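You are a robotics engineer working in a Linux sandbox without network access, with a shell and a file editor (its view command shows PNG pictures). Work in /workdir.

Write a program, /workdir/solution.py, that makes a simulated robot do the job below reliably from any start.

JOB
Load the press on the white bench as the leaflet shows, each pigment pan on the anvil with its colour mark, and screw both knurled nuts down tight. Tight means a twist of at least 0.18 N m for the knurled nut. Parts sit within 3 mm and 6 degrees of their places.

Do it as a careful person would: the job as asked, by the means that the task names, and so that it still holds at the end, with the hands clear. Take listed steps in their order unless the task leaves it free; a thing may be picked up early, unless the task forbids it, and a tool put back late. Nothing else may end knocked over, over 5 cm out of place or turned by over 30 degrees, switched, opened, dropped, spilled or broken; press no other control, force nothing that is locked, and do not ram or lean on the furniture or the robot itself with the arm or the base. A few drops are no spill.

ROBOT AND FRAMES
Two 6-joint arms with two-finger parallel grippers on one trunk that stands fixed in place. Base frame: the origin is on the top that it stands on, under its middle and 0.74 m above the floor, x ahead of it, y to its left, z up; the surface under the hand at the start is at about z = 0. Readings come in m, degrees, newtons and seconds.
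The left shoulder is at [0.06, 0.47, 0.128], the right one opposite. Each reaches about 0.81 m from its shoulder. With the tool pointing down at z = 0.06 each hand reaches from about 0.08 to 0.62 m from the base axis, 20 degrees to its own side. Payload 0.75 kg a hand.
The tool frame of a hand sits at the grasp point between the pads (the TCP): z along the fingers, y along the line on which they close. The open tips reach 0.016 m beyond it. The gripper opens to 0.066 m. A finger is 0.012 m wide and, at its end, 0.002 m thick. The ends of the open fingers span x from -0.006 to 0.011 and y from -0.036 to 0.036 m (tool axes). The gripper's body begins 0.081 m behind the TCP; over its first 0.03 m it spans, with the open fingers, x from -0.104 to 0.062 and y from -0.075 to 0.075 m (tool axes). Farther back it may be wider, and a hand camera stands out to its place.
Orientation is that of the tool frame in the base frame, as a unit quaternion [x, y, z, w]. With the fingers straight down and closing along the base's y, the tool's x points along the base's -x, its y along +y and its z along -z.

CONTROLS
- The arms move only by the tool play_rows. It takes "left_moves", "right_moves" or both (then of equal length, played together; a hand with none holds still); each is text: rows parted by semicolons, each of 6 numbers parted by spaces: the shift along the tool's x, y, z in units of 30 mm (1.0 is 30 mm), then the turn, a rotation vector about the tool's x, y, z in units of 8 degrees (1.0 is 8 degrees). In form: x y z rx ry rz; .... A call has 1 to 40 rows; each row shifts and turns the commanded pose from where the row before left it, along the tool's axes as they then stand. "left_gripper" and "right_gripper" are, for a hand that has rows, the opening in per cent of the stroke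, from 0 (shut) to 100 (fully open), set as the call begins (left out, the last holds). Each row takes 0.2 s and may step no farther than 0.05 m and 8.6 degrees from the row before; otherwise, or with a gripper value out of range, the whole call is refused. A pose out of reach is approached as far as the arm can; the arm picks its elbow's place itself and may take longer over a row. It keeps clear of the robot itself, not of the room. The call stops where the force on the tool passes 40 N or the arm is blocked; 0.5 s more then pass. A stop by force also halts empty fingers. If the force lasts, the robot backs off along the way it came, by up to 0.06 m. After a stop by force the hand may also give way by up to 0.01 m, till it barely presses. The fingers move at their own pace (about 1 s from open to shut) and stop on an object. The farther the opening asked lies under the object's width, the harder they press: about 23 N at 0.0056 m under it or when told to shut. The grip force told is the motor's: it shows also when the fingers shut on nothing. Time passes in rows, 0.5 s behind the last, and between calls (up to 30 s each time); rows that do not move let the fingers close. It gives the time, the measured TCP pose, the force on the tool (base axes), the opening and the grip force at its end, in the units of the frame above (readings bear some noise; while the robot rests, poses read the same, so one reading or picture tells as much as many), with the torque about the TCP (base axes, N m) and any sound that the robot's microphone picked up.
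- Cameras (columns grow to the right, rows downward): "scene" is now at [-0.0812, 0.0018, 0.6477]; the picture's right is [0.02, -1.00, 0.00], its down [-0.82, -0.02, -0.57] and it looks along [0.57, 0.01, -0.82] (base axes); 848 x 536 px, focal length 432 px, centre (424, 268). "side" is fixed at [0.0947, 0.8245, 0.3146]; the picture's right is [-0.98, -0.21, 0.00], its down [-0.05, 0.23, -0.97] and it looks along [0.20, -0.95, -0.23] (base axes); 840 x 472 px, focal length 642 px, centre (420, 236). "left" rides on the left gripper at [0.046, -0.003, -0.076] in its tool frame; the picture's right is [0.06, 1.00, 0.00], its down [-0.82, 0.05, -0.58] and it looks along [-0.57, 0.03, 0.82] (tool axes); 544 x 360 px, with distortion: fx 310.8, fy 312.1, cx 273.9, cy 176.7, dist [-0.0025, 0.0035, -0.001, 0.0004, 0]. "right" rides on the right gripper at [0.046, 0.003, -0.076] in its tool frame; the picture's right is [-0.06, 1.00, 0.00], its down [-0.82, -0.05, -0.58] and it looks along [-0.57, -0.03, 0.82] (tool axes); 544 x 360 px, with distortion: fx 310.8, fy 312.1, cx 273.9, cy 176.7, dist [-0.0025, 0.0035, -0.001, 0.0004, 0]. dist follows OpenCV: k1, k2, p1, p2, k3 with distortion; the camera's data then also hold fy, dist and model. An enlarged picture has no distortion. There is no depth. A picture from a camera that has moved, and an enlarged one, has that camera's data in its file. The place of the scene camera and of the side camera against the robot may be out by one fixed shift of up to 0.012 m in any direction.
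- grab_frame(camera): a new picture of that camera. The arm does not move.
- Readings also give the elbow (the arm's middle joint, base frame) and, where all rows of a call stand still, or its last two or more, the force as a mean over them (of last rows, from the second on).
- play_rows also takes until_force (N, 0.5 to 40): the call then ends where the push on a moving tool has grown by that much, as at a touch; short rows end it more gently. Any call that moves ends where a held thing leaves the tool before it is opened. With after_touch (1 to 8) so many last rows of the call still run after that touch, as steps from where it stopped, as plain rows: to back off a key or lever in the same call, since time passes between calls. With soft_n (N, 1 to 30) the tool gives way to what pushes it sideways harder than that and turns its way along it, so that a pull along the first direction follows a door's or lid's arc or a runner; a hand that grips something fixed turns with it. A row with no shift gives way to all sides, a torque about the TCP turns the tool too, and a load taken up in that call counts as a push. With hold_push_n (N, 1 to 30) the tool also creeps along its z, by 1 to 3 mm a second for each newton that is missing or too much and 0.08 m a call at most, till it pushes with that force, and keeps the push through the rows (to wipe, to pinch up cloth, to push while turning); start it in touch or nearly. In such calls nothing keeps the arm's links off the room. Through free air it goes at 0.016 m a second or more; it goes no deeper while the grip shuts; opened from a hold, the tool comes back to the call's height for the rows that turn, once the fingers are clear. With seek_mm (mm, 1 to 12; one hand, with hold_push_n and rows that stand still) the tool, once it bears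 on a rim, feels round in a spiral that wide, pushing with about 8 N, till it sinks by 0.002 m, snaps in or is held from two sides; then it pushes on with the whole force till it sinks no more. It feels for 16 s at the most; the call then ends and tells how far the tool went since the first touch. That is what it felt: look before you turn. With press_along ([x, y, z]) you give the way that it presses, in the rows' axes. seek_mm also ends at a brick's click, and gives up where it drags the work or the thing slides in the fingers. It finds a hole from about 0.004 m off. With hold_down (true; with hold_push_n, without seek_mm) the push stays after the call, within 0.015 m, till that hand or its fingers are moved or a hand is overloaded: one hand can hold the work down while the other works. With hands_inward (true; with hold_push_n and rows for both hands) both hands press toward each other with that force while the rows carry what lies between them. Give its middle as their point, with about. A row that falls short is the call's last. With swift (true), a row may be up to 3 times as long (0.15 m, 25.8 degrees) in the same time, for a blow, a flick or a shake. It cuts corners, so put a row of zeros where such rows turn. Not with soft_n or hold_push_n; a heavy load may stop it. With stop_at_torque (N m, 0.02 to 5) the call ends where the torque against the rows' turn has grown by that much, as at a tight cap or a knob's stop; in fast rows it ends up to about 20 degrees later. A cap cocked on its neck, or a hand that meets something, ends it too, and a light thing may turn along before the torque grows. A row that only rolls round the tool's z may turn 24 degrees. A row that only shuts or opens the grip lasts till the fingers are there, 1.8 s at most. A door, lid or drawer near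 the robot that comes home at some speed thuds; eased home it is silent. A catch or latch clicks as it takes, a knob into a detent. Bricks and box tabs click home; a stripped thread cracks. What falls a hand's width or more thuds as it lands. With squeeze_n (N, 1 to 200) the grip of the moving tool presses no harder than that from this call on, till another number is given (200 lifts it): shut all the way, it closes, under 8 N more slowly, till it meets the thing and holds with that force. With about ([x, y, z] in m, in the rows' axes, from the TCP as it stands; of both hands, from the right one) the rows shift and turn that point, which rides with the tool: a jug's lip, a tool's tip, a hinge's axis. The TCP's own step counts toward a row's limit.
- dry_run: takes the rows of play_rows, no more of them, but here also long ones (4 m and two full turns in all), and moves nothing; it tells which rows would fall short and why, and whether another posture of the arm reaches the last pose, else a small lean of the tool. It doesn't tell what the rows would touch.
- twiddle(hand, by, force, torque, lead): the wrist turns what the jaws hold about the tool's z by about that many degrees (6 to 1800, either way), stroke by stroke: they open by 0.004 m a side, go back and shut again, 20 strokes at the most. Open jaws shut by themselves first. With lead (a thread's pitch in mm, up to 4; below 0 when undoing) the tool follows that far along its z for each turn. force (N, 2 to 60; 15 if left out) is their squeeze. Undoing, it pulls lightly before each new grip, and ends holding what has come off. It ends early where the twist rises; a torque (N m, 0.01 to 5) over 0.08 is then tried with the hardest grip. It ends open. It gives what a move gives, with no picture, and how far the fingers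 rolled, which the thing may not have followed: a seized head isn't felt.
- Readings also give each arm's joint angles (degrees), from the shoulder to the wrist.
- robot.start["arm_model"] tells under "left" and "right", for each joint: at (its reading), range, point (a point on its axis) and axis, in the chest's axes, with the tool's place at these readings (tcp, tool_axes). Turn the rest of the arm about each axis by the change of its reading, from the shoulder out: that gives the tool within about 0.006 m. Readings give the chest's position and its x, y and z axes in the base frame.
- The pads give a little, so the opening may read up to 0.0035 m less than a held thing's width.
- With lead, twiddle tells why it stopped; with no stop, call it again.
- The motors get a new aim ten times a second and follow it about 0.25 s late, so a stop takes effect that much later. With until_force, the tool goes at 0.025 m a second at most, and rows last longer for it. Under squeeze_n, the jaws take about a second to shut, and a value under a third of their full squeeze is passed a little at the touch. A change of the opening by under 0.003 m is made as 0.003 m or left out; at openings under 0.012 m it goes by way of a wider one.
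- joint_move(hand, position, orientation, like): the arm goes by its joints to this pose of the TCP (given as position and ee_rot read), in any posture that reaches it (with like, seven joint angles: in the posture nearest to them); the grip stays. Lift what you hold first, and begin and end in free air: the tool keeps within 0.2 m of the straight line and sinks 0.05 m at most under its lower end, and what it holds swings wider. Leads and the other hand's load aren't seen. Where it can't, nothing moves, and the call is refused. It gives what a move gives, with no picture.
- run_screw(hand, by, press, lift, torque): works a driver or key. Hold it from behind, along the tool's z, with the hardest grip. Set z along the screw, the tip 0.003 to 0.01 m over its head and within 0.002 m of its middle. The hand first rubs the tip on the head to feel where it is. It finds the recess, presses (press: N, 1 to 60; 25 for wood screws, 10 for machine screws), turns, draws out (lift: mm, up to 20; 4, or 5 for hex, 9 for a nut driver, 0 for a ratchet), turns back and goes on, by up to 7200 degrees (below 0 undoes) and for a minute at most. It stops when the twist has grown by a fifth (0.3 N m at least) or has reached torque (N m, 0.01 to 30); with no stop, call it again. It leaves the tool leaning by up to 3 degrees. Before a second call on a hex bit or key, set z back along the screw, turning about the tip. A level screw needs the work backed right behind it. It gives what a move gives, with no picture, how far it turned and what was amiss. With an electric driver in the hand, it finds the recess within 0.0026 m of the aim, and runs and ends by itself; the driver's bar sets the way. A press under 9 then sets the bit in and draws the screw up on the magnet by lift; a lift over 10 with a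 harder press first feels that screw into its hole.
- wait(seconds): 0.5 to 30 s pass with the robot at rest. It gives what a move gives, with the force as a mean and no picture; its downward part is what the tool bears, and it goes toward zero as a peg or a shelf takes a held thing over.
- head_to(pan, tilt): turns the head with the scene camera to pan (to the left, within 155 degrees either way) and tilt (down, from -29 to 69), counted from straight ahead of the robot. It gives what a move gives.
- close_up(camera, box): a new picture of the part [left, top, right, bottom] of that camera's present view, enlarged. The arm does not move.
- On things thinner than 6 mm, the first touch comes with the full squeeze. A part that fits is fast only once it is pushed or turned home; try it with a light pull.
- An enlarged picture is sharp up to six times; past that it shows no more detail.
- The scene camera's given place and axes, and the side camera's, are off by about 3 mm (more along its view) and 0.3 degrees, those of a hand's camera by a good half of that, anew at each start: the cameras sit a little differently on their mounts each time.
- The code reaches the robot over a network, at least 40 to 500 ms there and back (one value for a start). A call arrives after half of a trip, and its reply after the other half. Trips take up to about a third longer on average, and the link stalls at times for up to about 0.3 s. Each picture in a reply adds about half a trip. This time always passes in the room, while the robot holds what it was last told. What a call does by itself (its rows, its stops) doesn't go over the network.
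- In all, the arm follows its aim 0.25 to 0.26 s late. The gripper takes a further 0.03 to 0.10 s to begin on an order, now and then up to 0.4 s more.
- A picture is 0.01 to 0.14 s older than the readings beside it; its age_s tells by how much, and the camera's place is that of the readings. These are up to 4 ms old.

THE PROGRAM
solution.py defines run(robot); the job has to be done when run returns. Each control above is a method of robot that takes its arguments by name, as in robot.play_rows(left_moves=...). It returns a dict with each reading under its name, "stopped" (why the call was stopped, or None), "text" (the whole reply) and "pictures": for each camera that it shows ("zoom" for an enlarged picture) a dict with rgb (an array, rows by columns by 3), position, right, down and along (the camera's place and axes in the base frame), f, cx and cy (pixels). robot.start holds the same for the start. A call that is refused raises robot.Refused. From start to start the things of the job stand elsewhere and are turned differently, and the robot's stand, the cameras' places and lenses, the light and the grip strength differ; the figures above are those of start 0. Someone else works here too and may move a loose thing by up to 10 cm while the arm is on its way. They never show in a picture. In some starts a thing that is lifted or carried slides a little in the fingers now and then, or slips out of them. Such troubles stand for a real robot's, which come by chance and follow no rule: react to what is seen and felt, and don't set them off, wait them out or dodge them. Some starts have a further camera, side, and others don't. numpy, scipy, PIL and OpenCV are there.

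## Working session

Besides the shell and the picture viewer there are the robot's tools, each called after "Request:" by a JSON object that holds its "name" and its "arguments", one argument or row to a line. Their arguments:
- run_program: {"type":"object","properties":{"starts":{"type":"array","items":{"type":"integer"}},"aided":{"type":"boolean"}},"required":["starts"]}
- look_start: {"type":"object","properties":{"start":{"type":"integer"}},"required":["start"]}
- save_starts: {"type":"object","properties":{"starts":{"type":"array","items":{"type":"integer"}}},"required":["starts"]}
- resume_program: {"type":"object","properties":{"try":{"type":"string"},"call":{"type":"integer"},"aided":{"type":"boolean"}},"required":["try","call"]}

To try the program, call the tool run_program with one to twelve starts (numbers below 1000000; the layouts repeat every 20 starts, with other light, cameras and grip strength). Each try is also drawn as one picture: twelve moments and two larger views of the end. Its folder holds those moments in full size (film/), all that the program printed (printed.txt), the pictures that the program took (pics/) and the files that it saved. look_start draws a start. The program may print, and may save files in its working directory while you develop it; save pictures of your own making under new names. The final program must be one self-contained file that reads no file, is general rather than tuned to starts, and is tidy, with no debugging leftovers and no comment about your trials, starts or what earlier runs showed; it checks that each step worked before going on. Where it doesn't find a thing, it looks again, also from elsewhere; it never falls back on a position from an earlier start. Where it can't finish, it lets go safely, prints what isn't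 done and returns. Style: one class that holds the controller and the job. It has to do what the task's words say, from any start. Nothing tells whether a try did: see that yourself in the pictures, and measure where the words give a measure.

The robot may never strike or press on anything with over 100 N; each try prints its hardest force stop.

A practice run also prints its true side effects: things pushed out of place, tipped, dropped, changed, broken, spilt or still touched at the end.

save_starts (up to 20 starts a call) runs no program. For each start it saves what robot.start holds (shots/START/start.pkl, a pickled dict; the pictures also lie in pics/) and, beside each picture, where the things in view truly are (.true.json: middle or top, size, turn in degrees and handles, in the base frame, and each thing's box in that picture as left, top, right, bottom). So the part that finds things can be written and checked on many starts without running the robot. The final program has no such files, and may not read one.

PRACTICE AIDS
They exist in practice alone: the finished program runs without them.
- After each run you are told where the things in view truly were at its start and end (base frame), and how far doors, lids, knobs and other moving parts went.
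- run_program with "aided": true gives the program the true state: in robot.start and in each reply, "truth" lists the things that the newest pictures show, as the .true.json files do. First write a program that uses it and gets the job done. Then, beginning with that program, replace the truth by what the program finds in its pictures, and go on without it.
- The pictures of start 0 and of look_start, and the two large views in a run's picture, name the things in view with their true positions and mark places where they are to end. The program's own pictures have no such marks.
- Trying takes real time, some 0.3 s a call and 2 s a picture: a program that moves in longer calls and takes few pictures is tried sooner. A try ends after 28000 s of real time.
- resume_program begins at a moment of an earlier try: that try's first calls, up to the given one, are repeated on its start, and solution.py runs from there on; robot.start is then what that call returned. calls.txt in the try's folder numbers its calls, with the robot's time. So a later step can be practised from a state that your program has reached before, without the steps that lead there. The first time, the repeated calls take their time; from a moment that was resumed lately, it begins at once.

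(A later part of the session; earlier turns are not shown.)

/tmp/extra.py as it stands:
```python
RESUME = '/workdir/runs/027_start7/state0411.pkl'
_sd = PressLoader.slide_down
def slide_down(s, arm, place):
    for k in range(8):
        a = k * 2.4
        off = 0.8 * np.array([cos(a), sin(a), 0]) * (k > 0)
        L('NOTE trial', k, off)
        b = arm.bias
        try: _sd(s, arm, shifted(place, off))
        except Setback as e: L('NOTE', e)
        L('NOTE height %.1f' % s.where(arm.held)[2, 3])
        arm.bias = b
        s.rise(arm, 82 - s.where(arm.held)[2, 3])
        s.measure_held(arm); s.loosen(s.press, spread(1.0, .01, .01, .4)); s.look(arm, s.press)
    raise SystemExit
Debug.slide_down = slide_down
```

```bash
cd /workdir && sed -n 481,945p dev/p5_class.py; cat dev/p9_run.py
```

```text
                return
        for kind in filter(self.lacking, ("press", needed)):
            if kind == "pan" or all(thing.kind != kind for thing in self.things):
                raise Setback(f"a {PARTS[kind].name} is not to be found")

    def lacking(self, kind):
        wanted = 1 if kind == "press" else sum(step[0] == kind for step in self.steps)
        return kind in PARTS and wanted > sum(thing.kind == kind for thing in self.things)

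    def new_thing(self, kind, pose, parent, covariance):
        return self.new_frame(pose, parent, covariance, kind=kind, body=self.shapes[kind], part=PARTS[kind], levels=())

    def adopt(self, kind, sighting):
        thing = self.new_thing(kind, sighting.pose, None, spread(10, 0.2, 0.1, 3))
        thing.hue = hue_of(sighting.colour)
        self.things.append(thing)
        if kind == "press":
            self.adopt_press(thing, sighting)
            return
        self.sees(sighting.camera, sighting.view, thing)
        self.loosen(thing, spread(0.5, 1.2, 0.4, 0))
        if self.surveys > 1:
            around = ring(0, 0, thing.part.width / 2 + 12, 12)[(2, 3, 8, 9), :3]
            on_bench = self.bareness(apply(thing.pose, around)) > 0.6
            thing.levels = (0.0,) if on_bench else (TRAY_FLOOR, thing.part.foot)
            ray = thing.pose[:3, 3] - self.where(sighting.camera)[:3, 3]
            ray = np.r_[ray / ray[2], 0, 0, 0]
            thing.pose = moved(thing.pose, ray * (np.mean(thing.levels) - thing.pose[2, 3]))
            self.loosen(thing, np.outer(ray, ray) * (np.ptp(thing.levels) / 2 + 1) ** 2 + spread(0, 0, 2, 0))

    def adopt_press(self, press, sighting):
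        """Reads the colour marks at first sight; later the press is known not to have turned round."""
        self.press, view = press, sighting.view
        if self.heading is not None and abs(wrapped(yaw_of(press.pose) - self.heading)) > np.pi / 2:
            press.pose = press.pose @ standing(yaw=np.pi)
        self.sees(sighting.camera, view, press)
        if self.heading is None:
            white = np.percentile(view.rgb.reshape(-1, 3), 85, axis=0)
            pose = inv(self.where(sighting.camera)) @ press.pose
            for x in ANVILS:
                points = [(x + dx, MARK_Y + dy, BASE_TOP) for dx in range(-10, 11, 4) for dy in (-2, 0, 2)]
                self.marks[x] = hue_of(colour_at(view, pose, points)[0] / white)

    def forget(self, thing):
        self.things = [other for other in self.things if other is not thing]
        if thing is self.press:
            self.press, self.heading = None, yaw_of(thing.pose)

    # ------------------------------------------------------------ planning

    def clearance(self, tool, opening, ignored):
        points = apply(tool, hand_points(round(opening)))
        lowest, best = points[:, 2].min(), 40.0
        for body, pose in [(t.body, self.where(t)) for t in self.things if t is not ignored] + [(TRUNK, np.eye(4))]:
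            solids = [s for s in body.solids if s.high + pose[2, 3] > lowest + 0.5]
            if solids and norm(pose[:2, 3] - tool[:2, 3]) < body.radius + 190:
                near = points[points[:, 2] < pose[2, 3] + body.height + best]
                best = distance_to(apply(inv(pose), near), solids).min(initial=best)
        return best

    def awkwardness(self, arm, tool, thing):
        """What speaks against holding a thing with the tool there."""
        read = self.as_read(arm, tool)
        bend, pitch, roll = posture(arm.links, read)
        _, high_pitch, high_roll = posture(arm.links, within_reach(arm.links, raised(read, 150 - read[2, 3]), EASY_BEND))
        if (bend < LEAST_BEND + 3 or bend > 155 or pitch < 20 or max(pitch, high_pitch) > 122
                or max(abs(roll), abs(high_roll), abs(np.degrees(swivel(arm.links, tool)))) > 163):
            return np.inf
        opening = thing.part.width + SPARE_OPENING
        gap = min(self.clearance(self.comfortable(arm, raised(tool, h)) if h else tool, opening, thing)
                  for h in ((0, 35, 70) if bend < 50 else (0,)))
        return (max(0, 56 - bend) / 14) ** 2 + (abs(roll) / 220) ** 2 + (8 / gap) ** 2 if gap > 1.5 else np.inf

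    def stance(self, arm, thing, place, grip):
        """The best of the poses in which the thing can be held at a place, as its cost and the thing's pose."""
        turns = np.arange(0, 2 * np.pi, np.pi / (12 if thing.body.round else 1))
        poses = [place @ standing(yaw=turn) for turn in turns]
        return min(((self.awkwardness(arm, pose @ grip, thing), pose) for pose in poses), key=lambda item: item[0])

    def carry_plan(self, thing, source, target, arms):
        """The best way for one hand to take a thing from one place to another."""
        best = Record(cost=np.inf)
        height = thing.part.grip + (thing.kind == "pan" and thing.parent is not None)
        for lean in (0, 8, -8, 16, -16, 24, -24):
            for arm in arms:
                cost, grip = (lean / 14) ** 2 + 0.2 * (lean < 0), holding(height, lean)
                if cost < best.cost:
                    cost += self.stance(arm, thing, target, grip)[0]
                if cost < best.cost:
                    more, pose = self.stance(arm, thing, source, grip)
                    if cost + more < best.cost:
                        best = Record(cost=cost + more, arm=arm, grip=grip, turn=yaw_of(inv(source) @ pose))
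        return best

    def bareness(self, points):
        """The share of these points at which the bench's own top shows."""
        view = self.bench.view
        white = np.percentile(view.rgb.reshape(-1, 3), 75, axis=0)
        rgb = lookup(view.rgb, project(view, apply(inv(self.bench.eye), points))[None])[0] / white
        return np.mean((rgb.min(1) > 0.4) & (rgb.max(1) < 1.22 * rgb.min(1)))

    def resting_places(self, thing):
        """Free places on the bench where one hand can leave a thing for the other, the roomiest first."""
        half = (thing.body.radius + 12, thing.part.width / 2 + 20)
        outline_ = np.array([(x, y, 0) for x in np.linspace(-half[0], half[0], 15)
                             for y in np.linspace(-half[1], half[1], 5)])
        found = []
        for x in range(130, 300, 20):
            for y in range(-100, 101, 25):
                for yaw in (0,) if thing.body.round else np.radians((0, 45, 90, 135)):
                    place = standing(x, y, 0, yaw)
                    points = apply(place, outline_)
                    room = min(distance_to(apply(inv(self.where(t)), points + (0, 0, 12)), t.body.solids).min()
                               for t in self.things if t is not thing)
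                    room = min(room, norm(points, axis=1).min() - 65)
                    if room > 10 and self.bareness(points) == 1:
                        found.append((min(room, 50) - 0.15 * (x + abs(y)), place))
        return [place for _, place in sorted(found, key=lambda item: -item[0])[:4]]

    def plan(self, thing, slot):
        """The next carry of a thing: to its place on the press, or to where the other hand takes it over."""
        source, target = self.where(thing), self.slot_pose(slot, thing.part.release)
        best = self.carry_plan(thing, source, target, self.arms)
        best.rest = None
        lowest = best.cost - 3.5
        for place in self.resting_places(thing) if lowest > 0.8 else ():
            first = self.carry_plan(thing, source, place, self.arms)
            if first.cost < lowest:
                second = self.carry_plan(thing, place, target, self.arms)
                if first.cost + second.cost < lowest:
                    best, best.rest, lowest = first, place, first.cost + second.cost - 0.3
        if best.cost == np.inf:
            raise Setback(f"no hand can bring the {thing.part.name} to its place")
        return best

    def slot_pose(self, slot, height):
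        return self.press.pose @ standing(slot, 0, height)

    # ------------------------------------------------------------ handling

    def pick(self, arm, thing, grip, turn):
        thing.pose = thing.pose @ standing(yaw=turn)
        opening = thing.part.width + SPARE_OPENING
        self.travel(arm, raised(self.where(thing) @ grip, 50 + thing.body.height - thing.part.grip), opening)
        self.loosen(thing, spread(2, 0.3, 0.1, 1))
        self.look(arm, thing)
        above = thing.body.height - thing.part.grip + 7 if thing.kind != "plunger" else 12
        self.settle(arm, raised(self.where(thing) @ grip, above), 1.5, 2.0)
        self.look_closely(arm, thing)
        if thing.levels and tilt_of(thing.pose) < 6:
            level = min(thing.levels, key=lambda z: abs(z - thing.pose[2, 3]))
            self.attach(thing, None, standing(*thing.pose[:2, 3], level, yaw_of(thing.pose)), spread(2, 0.6, 0.3, 1))
            self.look_closely(arm, thing)
        if thing.parent is None:
            thing.origin, thing.levels = standing(*thing.pose[:3, 3], yaw_of(thing.pose)), ()
        self.settle(arm, self.where(thing) @ grip, 1.1, 0.6 if thing.kind in ("pan", "tile") else 1.1)
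        self.set_grip(arm, 0)
        if not thing.part.width - 4.5 < arm.opening < thing.part.width + 2.5:
            self.set_grip(arm, max(opening, arm.opening + 6))
            raise Lost(thing)
        pose = inv(arm.pose) @ self.where(thing)
        pose[1, 3] = 0
        self.attach(thing, arm, pose, spread(0.6, 0.6, 1.0, 1.5))
        arm.held, thing.tries = thing, 0
        self.rise(arm, 35)
        self.check_hold(arm)

    def let_go(self, arm):
        thing, arm.held = arm.held, None
        self.attach(thing, None, self.where(thing), spread(1.5, 1.5, 2, 2))
        self.set_grip(arm, thing.part.width + SPARE_OPENING)

    def hold_at(self, arm, place):
        """The tool's pose that puts the held thing at a place."""
        return place @ inv(arm.held.pose)

    def put_down(self, arm, place):
        thing = arm.held
        _, place = self.stance(arm, thing, place, inv(thing.pose))
        self.travel(arm, raised(self.hold_at(arm, place), 45))
        self.measure_held(arm)
        self.look_around(arm, self.hand_view(arm), thing)
        self.settle(arm, raised(self.hold_at(arm, place), 12), 2, 2)
        self.lower(arm, raised(self.hold_at(arm, place), -10), 2.5)
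        self.let_go(arm)
        self.attach(thing, None, standing(*thing.pose[:2, 3], place[2, 3], yaw_of(thing.pose)), spread(3, 0.4, 0.2, 2))
        self.rise(arm, 45)
        self.look(arm, thing)

    def sight(self, arm, place):
        """Measures the press on the way to a slot, from where the held thing leaves it in view."""
        thing = arm.held
        aside = thing.part.width / 2 + 12
        if not thing.body.round:
            stops = [(0, 55, POST_TOP + 24), (0, aside, POST_TOP + 7), (0, -aside, POST_TOP + 7)]
        elif thing.kind == "nut":
            stops = [(*inv(place)[:2, 3], POST_TOP + 30), (17, 0, POST_TOP + 10)]
        else:
            stops = [(0, 0, POST_TOP + 26), (0, 0, thing.part.entry + 32)]
        for stop in stops:
            goal = self.hold_at(arm, self.press.pose @ place @ standing(*stop))
            if stop is stops[0]:
                self.travel(arm, vantage(goal))
                self.measure_held(arm)
            else:
                self.settle(arm, self.comfortable(arm, goal), 3, 2.5)
            self.look(arm, self.press)
        if thing.kind == "nut":
            post = apply(self.press.pose @ place, corners(22, 60, POST_TOP))
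            self.sees(arm.camera, self.hand_view(arm, post), self.press)

    def insert(self, arm, place):
        """Lowers the held thing into its slot; each new try aims a little differently."""
        thing = arm.held
        along, across = OFFSETS[self.insertions % len(OFFSETS)]
        self.insertions, thing.tries = self.insertions + 1, thing.tries + 1
        place = place @ standing(along, across, 0, 0 if thing.body.round else -0.009 * across)

        def goal(height):
            return self.hold_at(arm, self.press.pose @ raised(place, height))

        entry, yaw = thing.part.entry, 2.0 if thing.body.round else 0.25
        self.settle(arm, goal(entry + 4), 1.0, 1.2, 2 * yaw)
        if not self.measure_held(arm):
            raise Setback(f"the {thing.part.name} cannot be made out in the fingers")
        if thing.body.round:
            self.look(arm, self.press)
        self.settle(arm, goal(entry + 2.5), thing.part.slack, 1.2, yaw)
        if not thing.body.round:
            before, left = thing.pose, self.lower(arm, goal(entry - 4.5), 2.5)
            if left > 2.5 or not self.measure_held(arm) or tilt_of(inv(before) @ thing.pose) > 1.5:
                raise Setback(f"the {thing.part.name} has not found both posts")
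            self.slide_down(arm, place)
        elif self.lower(arm, goal(thing.part.release), 2.5) > 3.2:
            raise Setback(f"the {thing.part.name} does not go down")

    def slide_down(self, arm, place):
        """Takes a long part down the posts; if it rests on the threads' ends or a plunger, it is lifted and shifted."""
        seat, bias, height = arm.held.part.seat, arm.bias, None
        free = max(seat, THREAD_END - 11)
        for shift in SHIFTS:
            foot = self.hold_at(arm, self.press.pose @ place @ standing(*shift))
            if height is not None:
                arm.bias = bias
                self.move(arm, [raised(foot, height + (9 if height > THREAD_END - 2.5 else 2))] * 2)
            height = free + self.lower(arm, raised(foot, free), 3, 9)
            if height < free + 2.2:
                self.lower(arm, raised(foot, seat), 3.5, 12, 0)
                return
        raise Setback(f"the {arm.held.part.name} does not go down")

    def is_seated(self, arm, thing, slot):
        """Looks at a part that has left the fingers over its slot."""
        seat = standing(slot, 0, thing.part.seat, yaw_of(inv(self.press.pose) @ self.where(thing)))
        self.loosen(self.press, spread(0.5, 0.01, 0.01, 0.3))
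        for shift, tilt in ((1.5, 3), (4, 6)):
            self.attach(thing, self.press, seat, spread(shift, shift, tilt, 1))
            self.rise(arm, 25)
            self.look(arm, self.press)
            if self.sees(arm.camera, self.close_view(arm, thing), thing):
                offset = thing.pose[:3, 3] - seat[:3, 3]
                high = not thing.body.round and offset[2] + POSTS[1] * abs(thing.pose[2, 0]) > 2.6
                return (norm(offset[:2]) < thing.part.leeway and abs(offset[2]) < 4.5 and not high
                        and tilt_of(thing.pose) < (12 if thing.kind == "tile" else 5))
        raise Lost(thing)

    def absorb(self, thing, slot):
        """A seated part counts as a piece of the press from now on."""
        self.forget(thing)
        if thing.kind == "nut":
            self.nut_heights[slot] = thing.part.seat
        elif thing.kind != "tile":
            self.shapes["press"] = self.press.body = joined(self.press.body, thing.body, slot, thing.part.seat)

    # ------------------------------------------------------------ screwing

    def stroke_plan(self, nut):
        """The hand, its grip and the headings for a stroke on a nut that is long and comfortable."""
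        best, centre = Record(cost=np.inf), self.where(nut)[:3, 3]
        for lean, half, arm in product((0, 8, 16, 24), (140, 110, 80, 60, 45, 30), self.arms):
            yaws = bearing(arm.links, centre) + np.radians(np.linspace(half, -half, int(half / 3.6) + 2))
            cost, grip = (lean / 12) ** 2 + 130 / half, holding(5.5, lean)
            if cost < best.cost:
                cost += max(self.awkwardness(arm, standing(*centre, yaw) @ grip, nut)
                            for yaw in np.linspace(yaws[0], yaws[-1], 7))
            if cost < best.cost:
                best = Record(cost=cost, arm=arm, grip=grip, yaws=yaws)
        if best.cost == np.inf:
            raise Setback("no hand can turn the nut")
        return best

    def on_nut(self, nut, plan, yaw):
        return standing(*self.where(nut)[:2, 3], self.press.pose[2, 3] + NUT_SEAT, yaw) @ plan.grip

    def sweep(self, arm, poses, **options):
        """Takes the hand through poses, leading each joint on its own way; tells whether it got through."""
        aims = [self.aim(arm, pose) for pose in poses]
        ways = np.clip(np.diff([joint_angles(arm.links, aim) for aim in aims], axis=0) / 0.12 - (0, 1, 0, 0), -1, 1)
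        commands = [led(arm.links, aim, way) for aim, way in zip(aims, np.vstack([ways[0], ways]))]
        return self.play(arm, commands + commands[-1:], **options)

    def stroke(self, nut, plan, drag, firm):
        """Turns the nut once, freely or in small firm steps, and swings back; tells whether the nut resisted."""
        arm, first, span = plan.arm, plan.yaws[0], plan.yaws[0] - plan.yaws[-1]
        yaws = first - np.radians(np.arange(0, 61, 3)) if firm else plan.yaws
        poses = [shifted(self.on_nut(nut, plan, yaw), (0, 0, -1.5) - drag * (first - yaw) / span) for yaw in yaws]
        self.settle(arm, self.on_nut(nut, plan, first), 1.3, 1.5, tries=5)
        self.set_grip(arm, 0)
        if abs(arm.opening - nut.part.width) > 5:
            self.set_grip(arm, nut.part.width + SPARE_OPENING)
            raise Setback("the fingers miss the nut")
        if firm:
            for step in zip(poses, poses[1:]):
                if not self.sweep(arm, step) or arm.twist > TIGHT:
                    break
            resisted = arm.twist > TIGHT
        else:
            resisted = not self.sweep(arm, poses, stop_at_torque=0.2) or arm.twist > 0.2
        went = swivel(arm.links, poses[0]) - swivel(arm.links, arm.pose)
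        self.nut_heights[nut.slot] -= PITCH * went / (2 * np.pi)
        way_back = [self.on_nut(nut, plan, yaw) for yaw in np.linspace(first - went, first, int(abs(went) / 0.125) + 2)]
        self.move(arm, [arm.pose] * 4 + [raised(pose, 10) for pose in [arm.pose] + way_back], nut.part.width + SPARE_OPENING)
        return resisted

    def find_nut(self, arm, nut):
        """Measures the nut, with which the hand may have drawn the press a little aside."""
        nut.pose[2, 3] = self.nut_height(nut.slot)
        view = self.close_view(arm, nut)
        for shift in (1.2, 4):
            self.loosen(self.press, spread(shift, 0.02, 0.01, 0.5 * shift))
            if self.sees(arm.camera, view, nut):
                return self.where(nut)[:3, 3]
        raise Lost(self.press)

    def nut_height(self, slot):
        return max(NUT_SEAT, self.nut_heights[slot])

    def tighten(self, slot):
        """Screws a nut down till it resists a firm stroke; tells whether it is then seen on the bar."""
        nut = self.new_thing("nut", standing(slot, 0, self.nut_height(slot)), self.press, spread(0.3, 0.7, 0.5, 1))
        nut.slot = slot
        plan = self.stroke_plan(nut)
        arm, drag, firm = plan.arm, np.zeros(3), self.nut_height(slot) < NUT_SEAT + 0.8
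        self.park_others(arm)
        self.travel(arm, vantage(raised(self.on_nut(nut, plan, plan.yaws.mean()), 45)), nut.part.width + SPARE_OPENING)
        self.look(arm, self.press)
        self.travel(arm, raised(self.on_nut(nut, plan, plan.yaws[0]), 10))
        home = place = self.find_nut(arm, nut)
        for _ in range(int(20 * np.pi / np.ptp(plan.yaws)) + 6):
            resisted = self.stroke(nut, plan, drag, firm)
            before, place = place, self.find_nut(arm, nut)
            if firm and resisted:
                return self.is_down(arm, nut)
            firm, drag = resisted, np.clip(drag + 0.6 * (place - before) + 0.15 * (place - home), -6, 6) * (1, 1, 0)
        raise Setback("the nut turns without getting tight")

    def is_down(self, arm, nut):
        self.travel(arm, vantage(raised(arm.pose, 30)))
        self.look(arm, self.press)
        self.loosen(nut, spread(0.1, 4, 0.1, 1))
        if not self.sees(arm.camera, self.close_view(arm, nut), nut):
            return False
        down = nut.pose[2, 3] < NUT_SEAT + 3.5
        self.nut_heights[nut.slot] = NUT_SEAT if down else nut.pose[2, 3]
        return down

    # ------------------------------------------------------------ the leaflet

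    def choose(self, kind):
        loose = [thing for thing in self.things if thing.kind == kind]
        if kind != "pan":
            return min(loose, key=lambda thing: norm(self.where(thing)[:2, 3] - self.press.pose[:2, 3]))
        marks = [self.marks[slot] for each, slot in self.steps if each == kind]
        return min(permutations(loose), key=lambda pans: sum(wrapped(pan.hue - mark) ** 2
                                                             for pan, mark in zip(pans, marks)))[0]

    def place(self, arm, slot):
        """Brings the held part to its slot; tells whether it is then seen in its seat."""
        thing = arm.held
        cost, pose = self.stance(arm, thing, self.slot_pose(slot, thing.part.release), inv(thing.pose))
        if cost == np.inf or thing.tries >= 4:
            self.put_down(arm, thing.origin)
            return False
        place = standing(slot, 0, 0, yaw_of(inv(self.press.pose) @ pose))
        try:
            self.sight(arm, place)
            self.insert(arm, place)
            self.let_go(arm)
        except Lost as loss:
            if loss.thing is not thing or norm((inv(self.press.pose) @ thing.pose)[:2, 3] - (slot, 0)) > 10:
                raise
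        if not self.is_seated(arm, thing, slot):
            return False
        self.absorb(thing, slot)
        return True

    def advance(self, kind, slot):
        """Takes a part to its place, or as far as one hand can; tells whether the step is done."""
        if self.lacking("press") or self.lacking(kind):
            self.survey(kind)
        if kind == "tighten":
            return self.tighten(slot)
        arm = next((arm for arm in self.arms if arm.held), None)
        if arm is None:
            thing = self.choose(kind)
            plan = self.plan(thing, slot)
            arm = plan.arm
            self.park_others(arm)
            self.pick(arm, thing, plan.grip, plan.turn)
            if plan.rest is not None:
                self.put_down(arm, plan.rest)
                return False
        return self.place(arm, slot)

    def retreat(self, setback):
        """Lifts the hands clear, and allows for what they may have shifted."""
        for arm in self.arms:
            if not arm.parked:
                self.rise(arm, 30)
        if isinstance(setback, Lost):
            self.forget(setback.thing)
        elif self.press:
            self.loosen(self.press, spread(2, 0.02, 0.02, 1))

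    def install(self, kind, slot):
        self.insertions, reason = 0, "it did not come right"
        for _ in range(9):
            try:
                if self.advance(kind, slot):
                    return
            except Setback as setback:
                reason = str(setback)
                self.retreat(setback)
        raise Setback(reason)

    def prepare(self):
        for arm in self.arms:
            self.park(arm)
            self.find_fingers(arm)

    def withdraw(self):
        """Puts back what is still held and takes the hands away."""
        for arm in self.arms:
            for _ in range(3):
                try:
                    if arm.held:
                        self.put_down(arm, arm.held.origin)
                    self.park(arm)
                except Setback as setback:
                    self.retreat(setback)

    def work(self):
        try:
            self.prepare()
            while self.steps:
                self.install(*self.steps[0])
                self.steps.pop(0)
            print("The press is loaded and both nuts are tight.")
        except Setback as setback:
            left = [PARTS[kind].name if kind in PARTS else "tightening" for kind, _ in self.steps]
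            print(f"Not finished ({setback}). Still to do:", ", ".join(left))
        self.withdraw()


def run(robot):
    PressLoader(robot).work()
```

```bash
cd /workdir && cat dev/debug.py dev/build.sh dev/sm.py dev/res.sh dev/ed.py
```

```text
import time, pickle, traceback, os
np.set_printoptions(precision=1, suppress=True, linewidth=200)
OBS = []
LOG = open('log.txt', 'w')
def dg(s): return np.r_[s[:3], np.degrees(s[3:])]
class Counting:
    def __init__(s, r): s.r = r; s.n = 0; s.t = 0; s.start = r.start; s.Refused = r.Refused
    def __getattr__(s, k):
        def f(**a):
            s.n += 1; x = getattr(s.r, k)(**a); s.t = x.get('time_s', s.t); s.last = x
            extra = [q for q in x if not any(w in q for w in ('_position', '_ee_rot', '_force', '_torque', '_grip_width', '_joint', '_elbow', 'chest', 'head pan', 'joints allow', 'time_s', 'text', 'pictures', 'stopped', 'taken', 'truth', 'mean force', 'times; it has'))]
            if x.get('stopped') and 'torque grew' not in x['stopped'] or extra: L('!!', k, x.get('stopped'), {q: x[q] for q in extra})
            return x
        return f
def L(*a): print('%d/%.0f' % (R.n, R.t), *a, file=LOG, flush=True)
_fit = fit
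def fit(*a):
    global LASTFIT
    LASTFIT = _fit(*a); return LASTFIT
class Debug(PressLoader):
    pic = None
    def flush(s):
        if s.pic is not None: cv2.imwrite('o%04d.jpg' % s.pic[0], s.pic[2][..., ::-1]); s.pic = None
    def observe(s, camera, view, frame, body, covers=(), demands=EXPECTED):
        guess, _, cov = s.relation(camera, frame)
        ok = super().observe(camera, view, frame, body, covers, demands); f = LASTFIT
        name = lambda b: next((k for k in SHAPES if SHAPES[k] is b), 'press' if b.solids else 'fingers')
        arm = camera.parent
        OBS.append(dict(n=R.n, loaded=len(STEPS) - len(s.steps), arm=arm and arm.name, reading=arm and arm.reading, world=s.where(frame), kind=name(body), guess=guess, cov=cov, covers=[(name(b), p) for b, p in covers], tool=inv(camera.pose) if arm else None, opening=arm and arm.opening, pose=f.pose, score=f.score, ok=ok, held=bool(arm) and arm.held is frame))
        if s.pic is None or s.pic[1] is not view:
            s.flush(); im = np.clip((view.rgb / 255) ** 0.75 * 255, 0, 255).astype(np.uint8); s.pic = (R.n, view, cv2.resize(im, None, fx=1.5, fy=1.5, interpolation=cv2.INTER_CUBIC))
        for u in (traced(view, body, f.pose, covers).pixels + .5) * 1.5 - .5:
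            cv2.circle(s.pic[2], (int(u[0] * 16), int(u[1] * 16)), 13, (0, 255, 255) if ok else (255, 0, 0), -1, cv2.LINE_AA, 4)
        if f.seen >= 10: L('   see', getattr(frame, 'kind', 'fingers'), 'ok' if ok else 'NO', '%.2f/%d/%.0f%s' % (f.score, f.seen, f.surprise, 'z' if view.focal[0] > 450 else ''), dg(step_of(inv(guess) @ f.pose)), 'sd', dg(np.sqrt(np.diag(cov))))
        return ok
    def move(s, arm, poses, opening=None, **o):
        r = super().move(arm, poses, opening, **o)
        L('      mv', len(poses), 'z%.1f' % poses[-1][2, 3], 'miss', dg(s.miss(arm, poses[-1])), 'bias', dg(arm.bias), 'F', np.array(R.last[arm.name + '_force']), 'w%.1f' % arm.opening, 'post', posture(arm.links, arm.reading).round())
        return r
    def approach(s, arm, goal, *a):
        super().approach(arm, goal, *a)
        L('      ap', 'z%.1f' % goal[2, 3], 'miss', dg(s.miss(arm, goal)), 'bias', dg(arm.bias), 'F', np.array(R.last[arm.name + '_force']), 'w%.1f' % arm.opening, 'post', posture(arm.links, arm.reading).round())
    def look(s, arm, thing):
        L('  look', thing.kind)
        super().look(arm, thing); L('  err', dg(twist_between(arm.reading, arm.pose)))
    def measure_held(s, arm):
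        r = super().measure_held(arm); L('  held' if r else 'NOTE held unseen', dg(step_of(arm.held.pose @ holding(arm.held.part.grip, 0)))); return r
    def plan(s, thing, slot):
        t = time.time(); p = super().plan(thing, slot)
        L('PLAN', thing.kind, slot, p.arm.name, 'cost %.1f' % p.cost, 'lean %.0f' % np.degrees(np.arcsin(p.grip[0, 2])), 'rest', None if p.rest is None else p.rest[:2, 3], '%.1fs' % (time.time() - t)); return p
    def stroke_plan(s, nut):
        p = super().stroke_plan(nut); L('PLAN strokes', p.arm.name, 'cost %.1f' % p.cost, 'lean %.0f' % np.degrees(np.arcsin(p.grip[0, 2])), 'turn %.0f' % np.degrees(p.yaws[0] - p.yaws[-1])); return p
    def sweep(s, arm, poses, *a, **k):
        ok = super().sweep(arm, poses, *a, **k); r = R.last; s.peak = arm.twist
        L('  sweep', dg(s.miss(arm, poses[-1])), 'F', np.array(r[arm.name + '_force']), 'T %.2f' % arm.twist, 'w%.1f' % arm.opening, ok); return ok
    def stroke(s, nut, plan, drag, firm):
        p = s.where(nut)[:3, 3]; r = super().stroke(nut, plan, drag, firm); L('  stroke from', p, 'drag', drag[:2], 'z %.1f' % s.nut_heights[nut.slot], firm, r); return r
    def is_down(s, arm, nut):
        z = s.nut_heights[nut.slot]; r = super().is_down(arm, nut); L('SEATED down', r, nut.pose[:3, 3], 'counted %.1f' % z, 'T %.2f' % s.peak); return r
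    def retreat(s, setback):
        L('SETBACK', setback); super().retreat(setback)
    def prepare(s):
        if 'RESUME' not in globals(): super().prepare()
    def is_seated(s, arm, thing, slot):
        r = super().is_seated(arm, thing, slot); L('SEATED', thing.kind, r, thing.pose[:3, 3] - (slot, 0, thing.part.seat), 'tilt %.1f' % tilt_of(thing.pose)); return r
    def survey(s, kind):
        L('SURVEY'); old = list(s.things)
        try: super().survey(kind)
        finally: L('found' if not old else 'NOTE found', [(t.kind, s.where(t)[:3, 3].round().astype(int).tolist(), t.levels) for t in s.things if not any(t is o for o in old)])
    def install(s, kind, slot):
        s.flush(); L('STEP', kind, slot)
        if s.bench: s.save()
        return super().install(kind, slot)
    def save(s):
            keep = [a.wide for a in s.arms], s.bench.view
            def slim(v): return Record(**{**v.__dict__, 'rgb': v.rgb.astype(np.uint8), 'channels': None, 'gain': None})
            for a in s.arms: a.wide = slim(a.wide)
            s.bench.view = slim(s.bench.view)
            pickle.dump({k: v for k, v in s.__dict__.items() if k not in ('robot', 'pic')}, open('state%04d.pkl' % R.n, 'wb'))
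            for a, w in zip(s.arms, keep[0]): a.wide = w
            s.bench.view = keep[1]
def wrap(name):
    def f(s, *a, **k):
        L(' ' + name, *[x for x in a if isinstance(x, (int, float, str))])
        r = getattr(PressLoader, name)(s, *a, **k)
        if isinstance(r, (int, float)): L(' ' + name, '-> %.1f' % r)
        return r
    setattr(Debug, name, f)
for _n in WRAP if 'WRAP' in globals() else 'pick put_down sight insert slide_down settle lower tighten travel set_grip'.split(): wrap(_n)
def run(robot):
    global R
    R = Counting(robot); d = Debug.__new__(Debug) if 'RESUME' in globals() else Debug(R); d.robot = R
    try:
        if 'RESUME' in globals():
            d.__dict__.update(pickle.load(open(RESUME, 'rb'))); d.bench.view.rgb = d.bench.view.rgb.astype(np.float32)
            d.shapes['press'] = SHAPES['press']
            for k, x in STEPS[:len(STEPS) - len(d.steps)]:
                if k not in ('tile', 'nut', 'tighten'): d.shapes['press'] = joined(d.shapes['press'], SHAPES[k], x, PARTS[k].seat)
            for k in SHAPES:
                if k != 'press': d.shapes[k] = SHAPES[k]
            for t in d.things: t.body, t.part = d.shapes[t.kind], PARTS[t.kind]
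            d.nut_heights = {x: z for x, z in d.nut_heights.items() if ('nut', x) not in d.steps}
            R.n = int(RESUME[-8:-4])
        d.work()
    finally: d.flush(); L('END'); pickle.dump(OBS, open('obs.pkl', 'wb'))
#!/bin/sh
# build.sh final | debug [extra.py]
cd /workdir/dev
if [ "$1" = final ]; then cat p[0-9]_*.py > ../solution.py; else cat p[0-9]_*.py debug.py $2 > ../solution.py; fi
python3 -m py_compile ../solution.py && rm -rf ../__pycache__
import sys,re
# compact summary of a log: sm.py rundir [from to regex]
def tidy(l): return re.sub(r' +',' ',l).replace('[ ','[').replace(' ]',']')
if len(sys.argv)>2 and sys.argv[2].isdigit():
    L=open(sys.argv[1]+'/log.txt').read().splitlines()
    a,b=int(sys.argv[2]),int(sys.argv[3]); pat=sys.argv[4] if len(sys.argv)>4 else '.'
    for l in L:
        if a<=int(l.split('/')[0])<=b and re.search(pat,l): print(tidy(l)[:170])
else:
  for run in sys.argv[1:]:
    print('==',run); o=''
    for l in map(tidy,open(run+'/log.txt').read().splitlines()):
        w=l.split(); n=w[0].split('/')[0]
        if w[1]=='STEP': o+='\n'*(w[2:4] in (['collar','-48.0'],['tile','-48.0'],['plunger','-48.0'],['plate','0.0'],['nut','-86.0'],['nut','86.0']))+' | %s %s'%(n,w[2])
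        elif w[1]=='PLAN' and w[2]=='strokes': o+=' %s%s/%s'%(w[3][0],w[7],w[9])
        elif w[1]=='PLAN': o+=' %s%s'%(w[4][0],w[8])+(' REST' if w[10]!='None' else '')
        elif w[1]=='SEATED': o+=' '+('' if w[3]=='True' else 'NOT ')+' '.join(w[4:]).replace('tilt ','t')
        elif re.search(r'SETBACK|!!|NOTE|END',l): o+='\n    '+l[:150]+'\n   '
    print(re.sub(r'\n +\n','\n',o))
#!/bin/sh
# res.sh RUN CALL [extra.py]
cd /workdir/dev; echo "RESUME = '/workdir/runs/$1/state$(printf %04d $2).pkl'" > /tmp/extra.py; [ -n "$3" ] && cat $3 >> /tmp/extra.py; ./build.sh debug /tmp/extra.py
class Ed:
    def __init__(s,f): s.f=f; s.s=open(f).read()
    def rep(s,a,b):
        assert a in s.s, a
        s.s=s.s.replace(a,b); return s
    def between(s,a,b,new):
        i=s.s.index(a); j=s.s.index(b,i+1) if b else len(s.s); s.s=s.s[:i]+new+s.s[j:]; return s
    def __enter__(s): return s
    def __exit__(s,t,*a):
        if t is None: open(s.f,'w').write(s.s)
```

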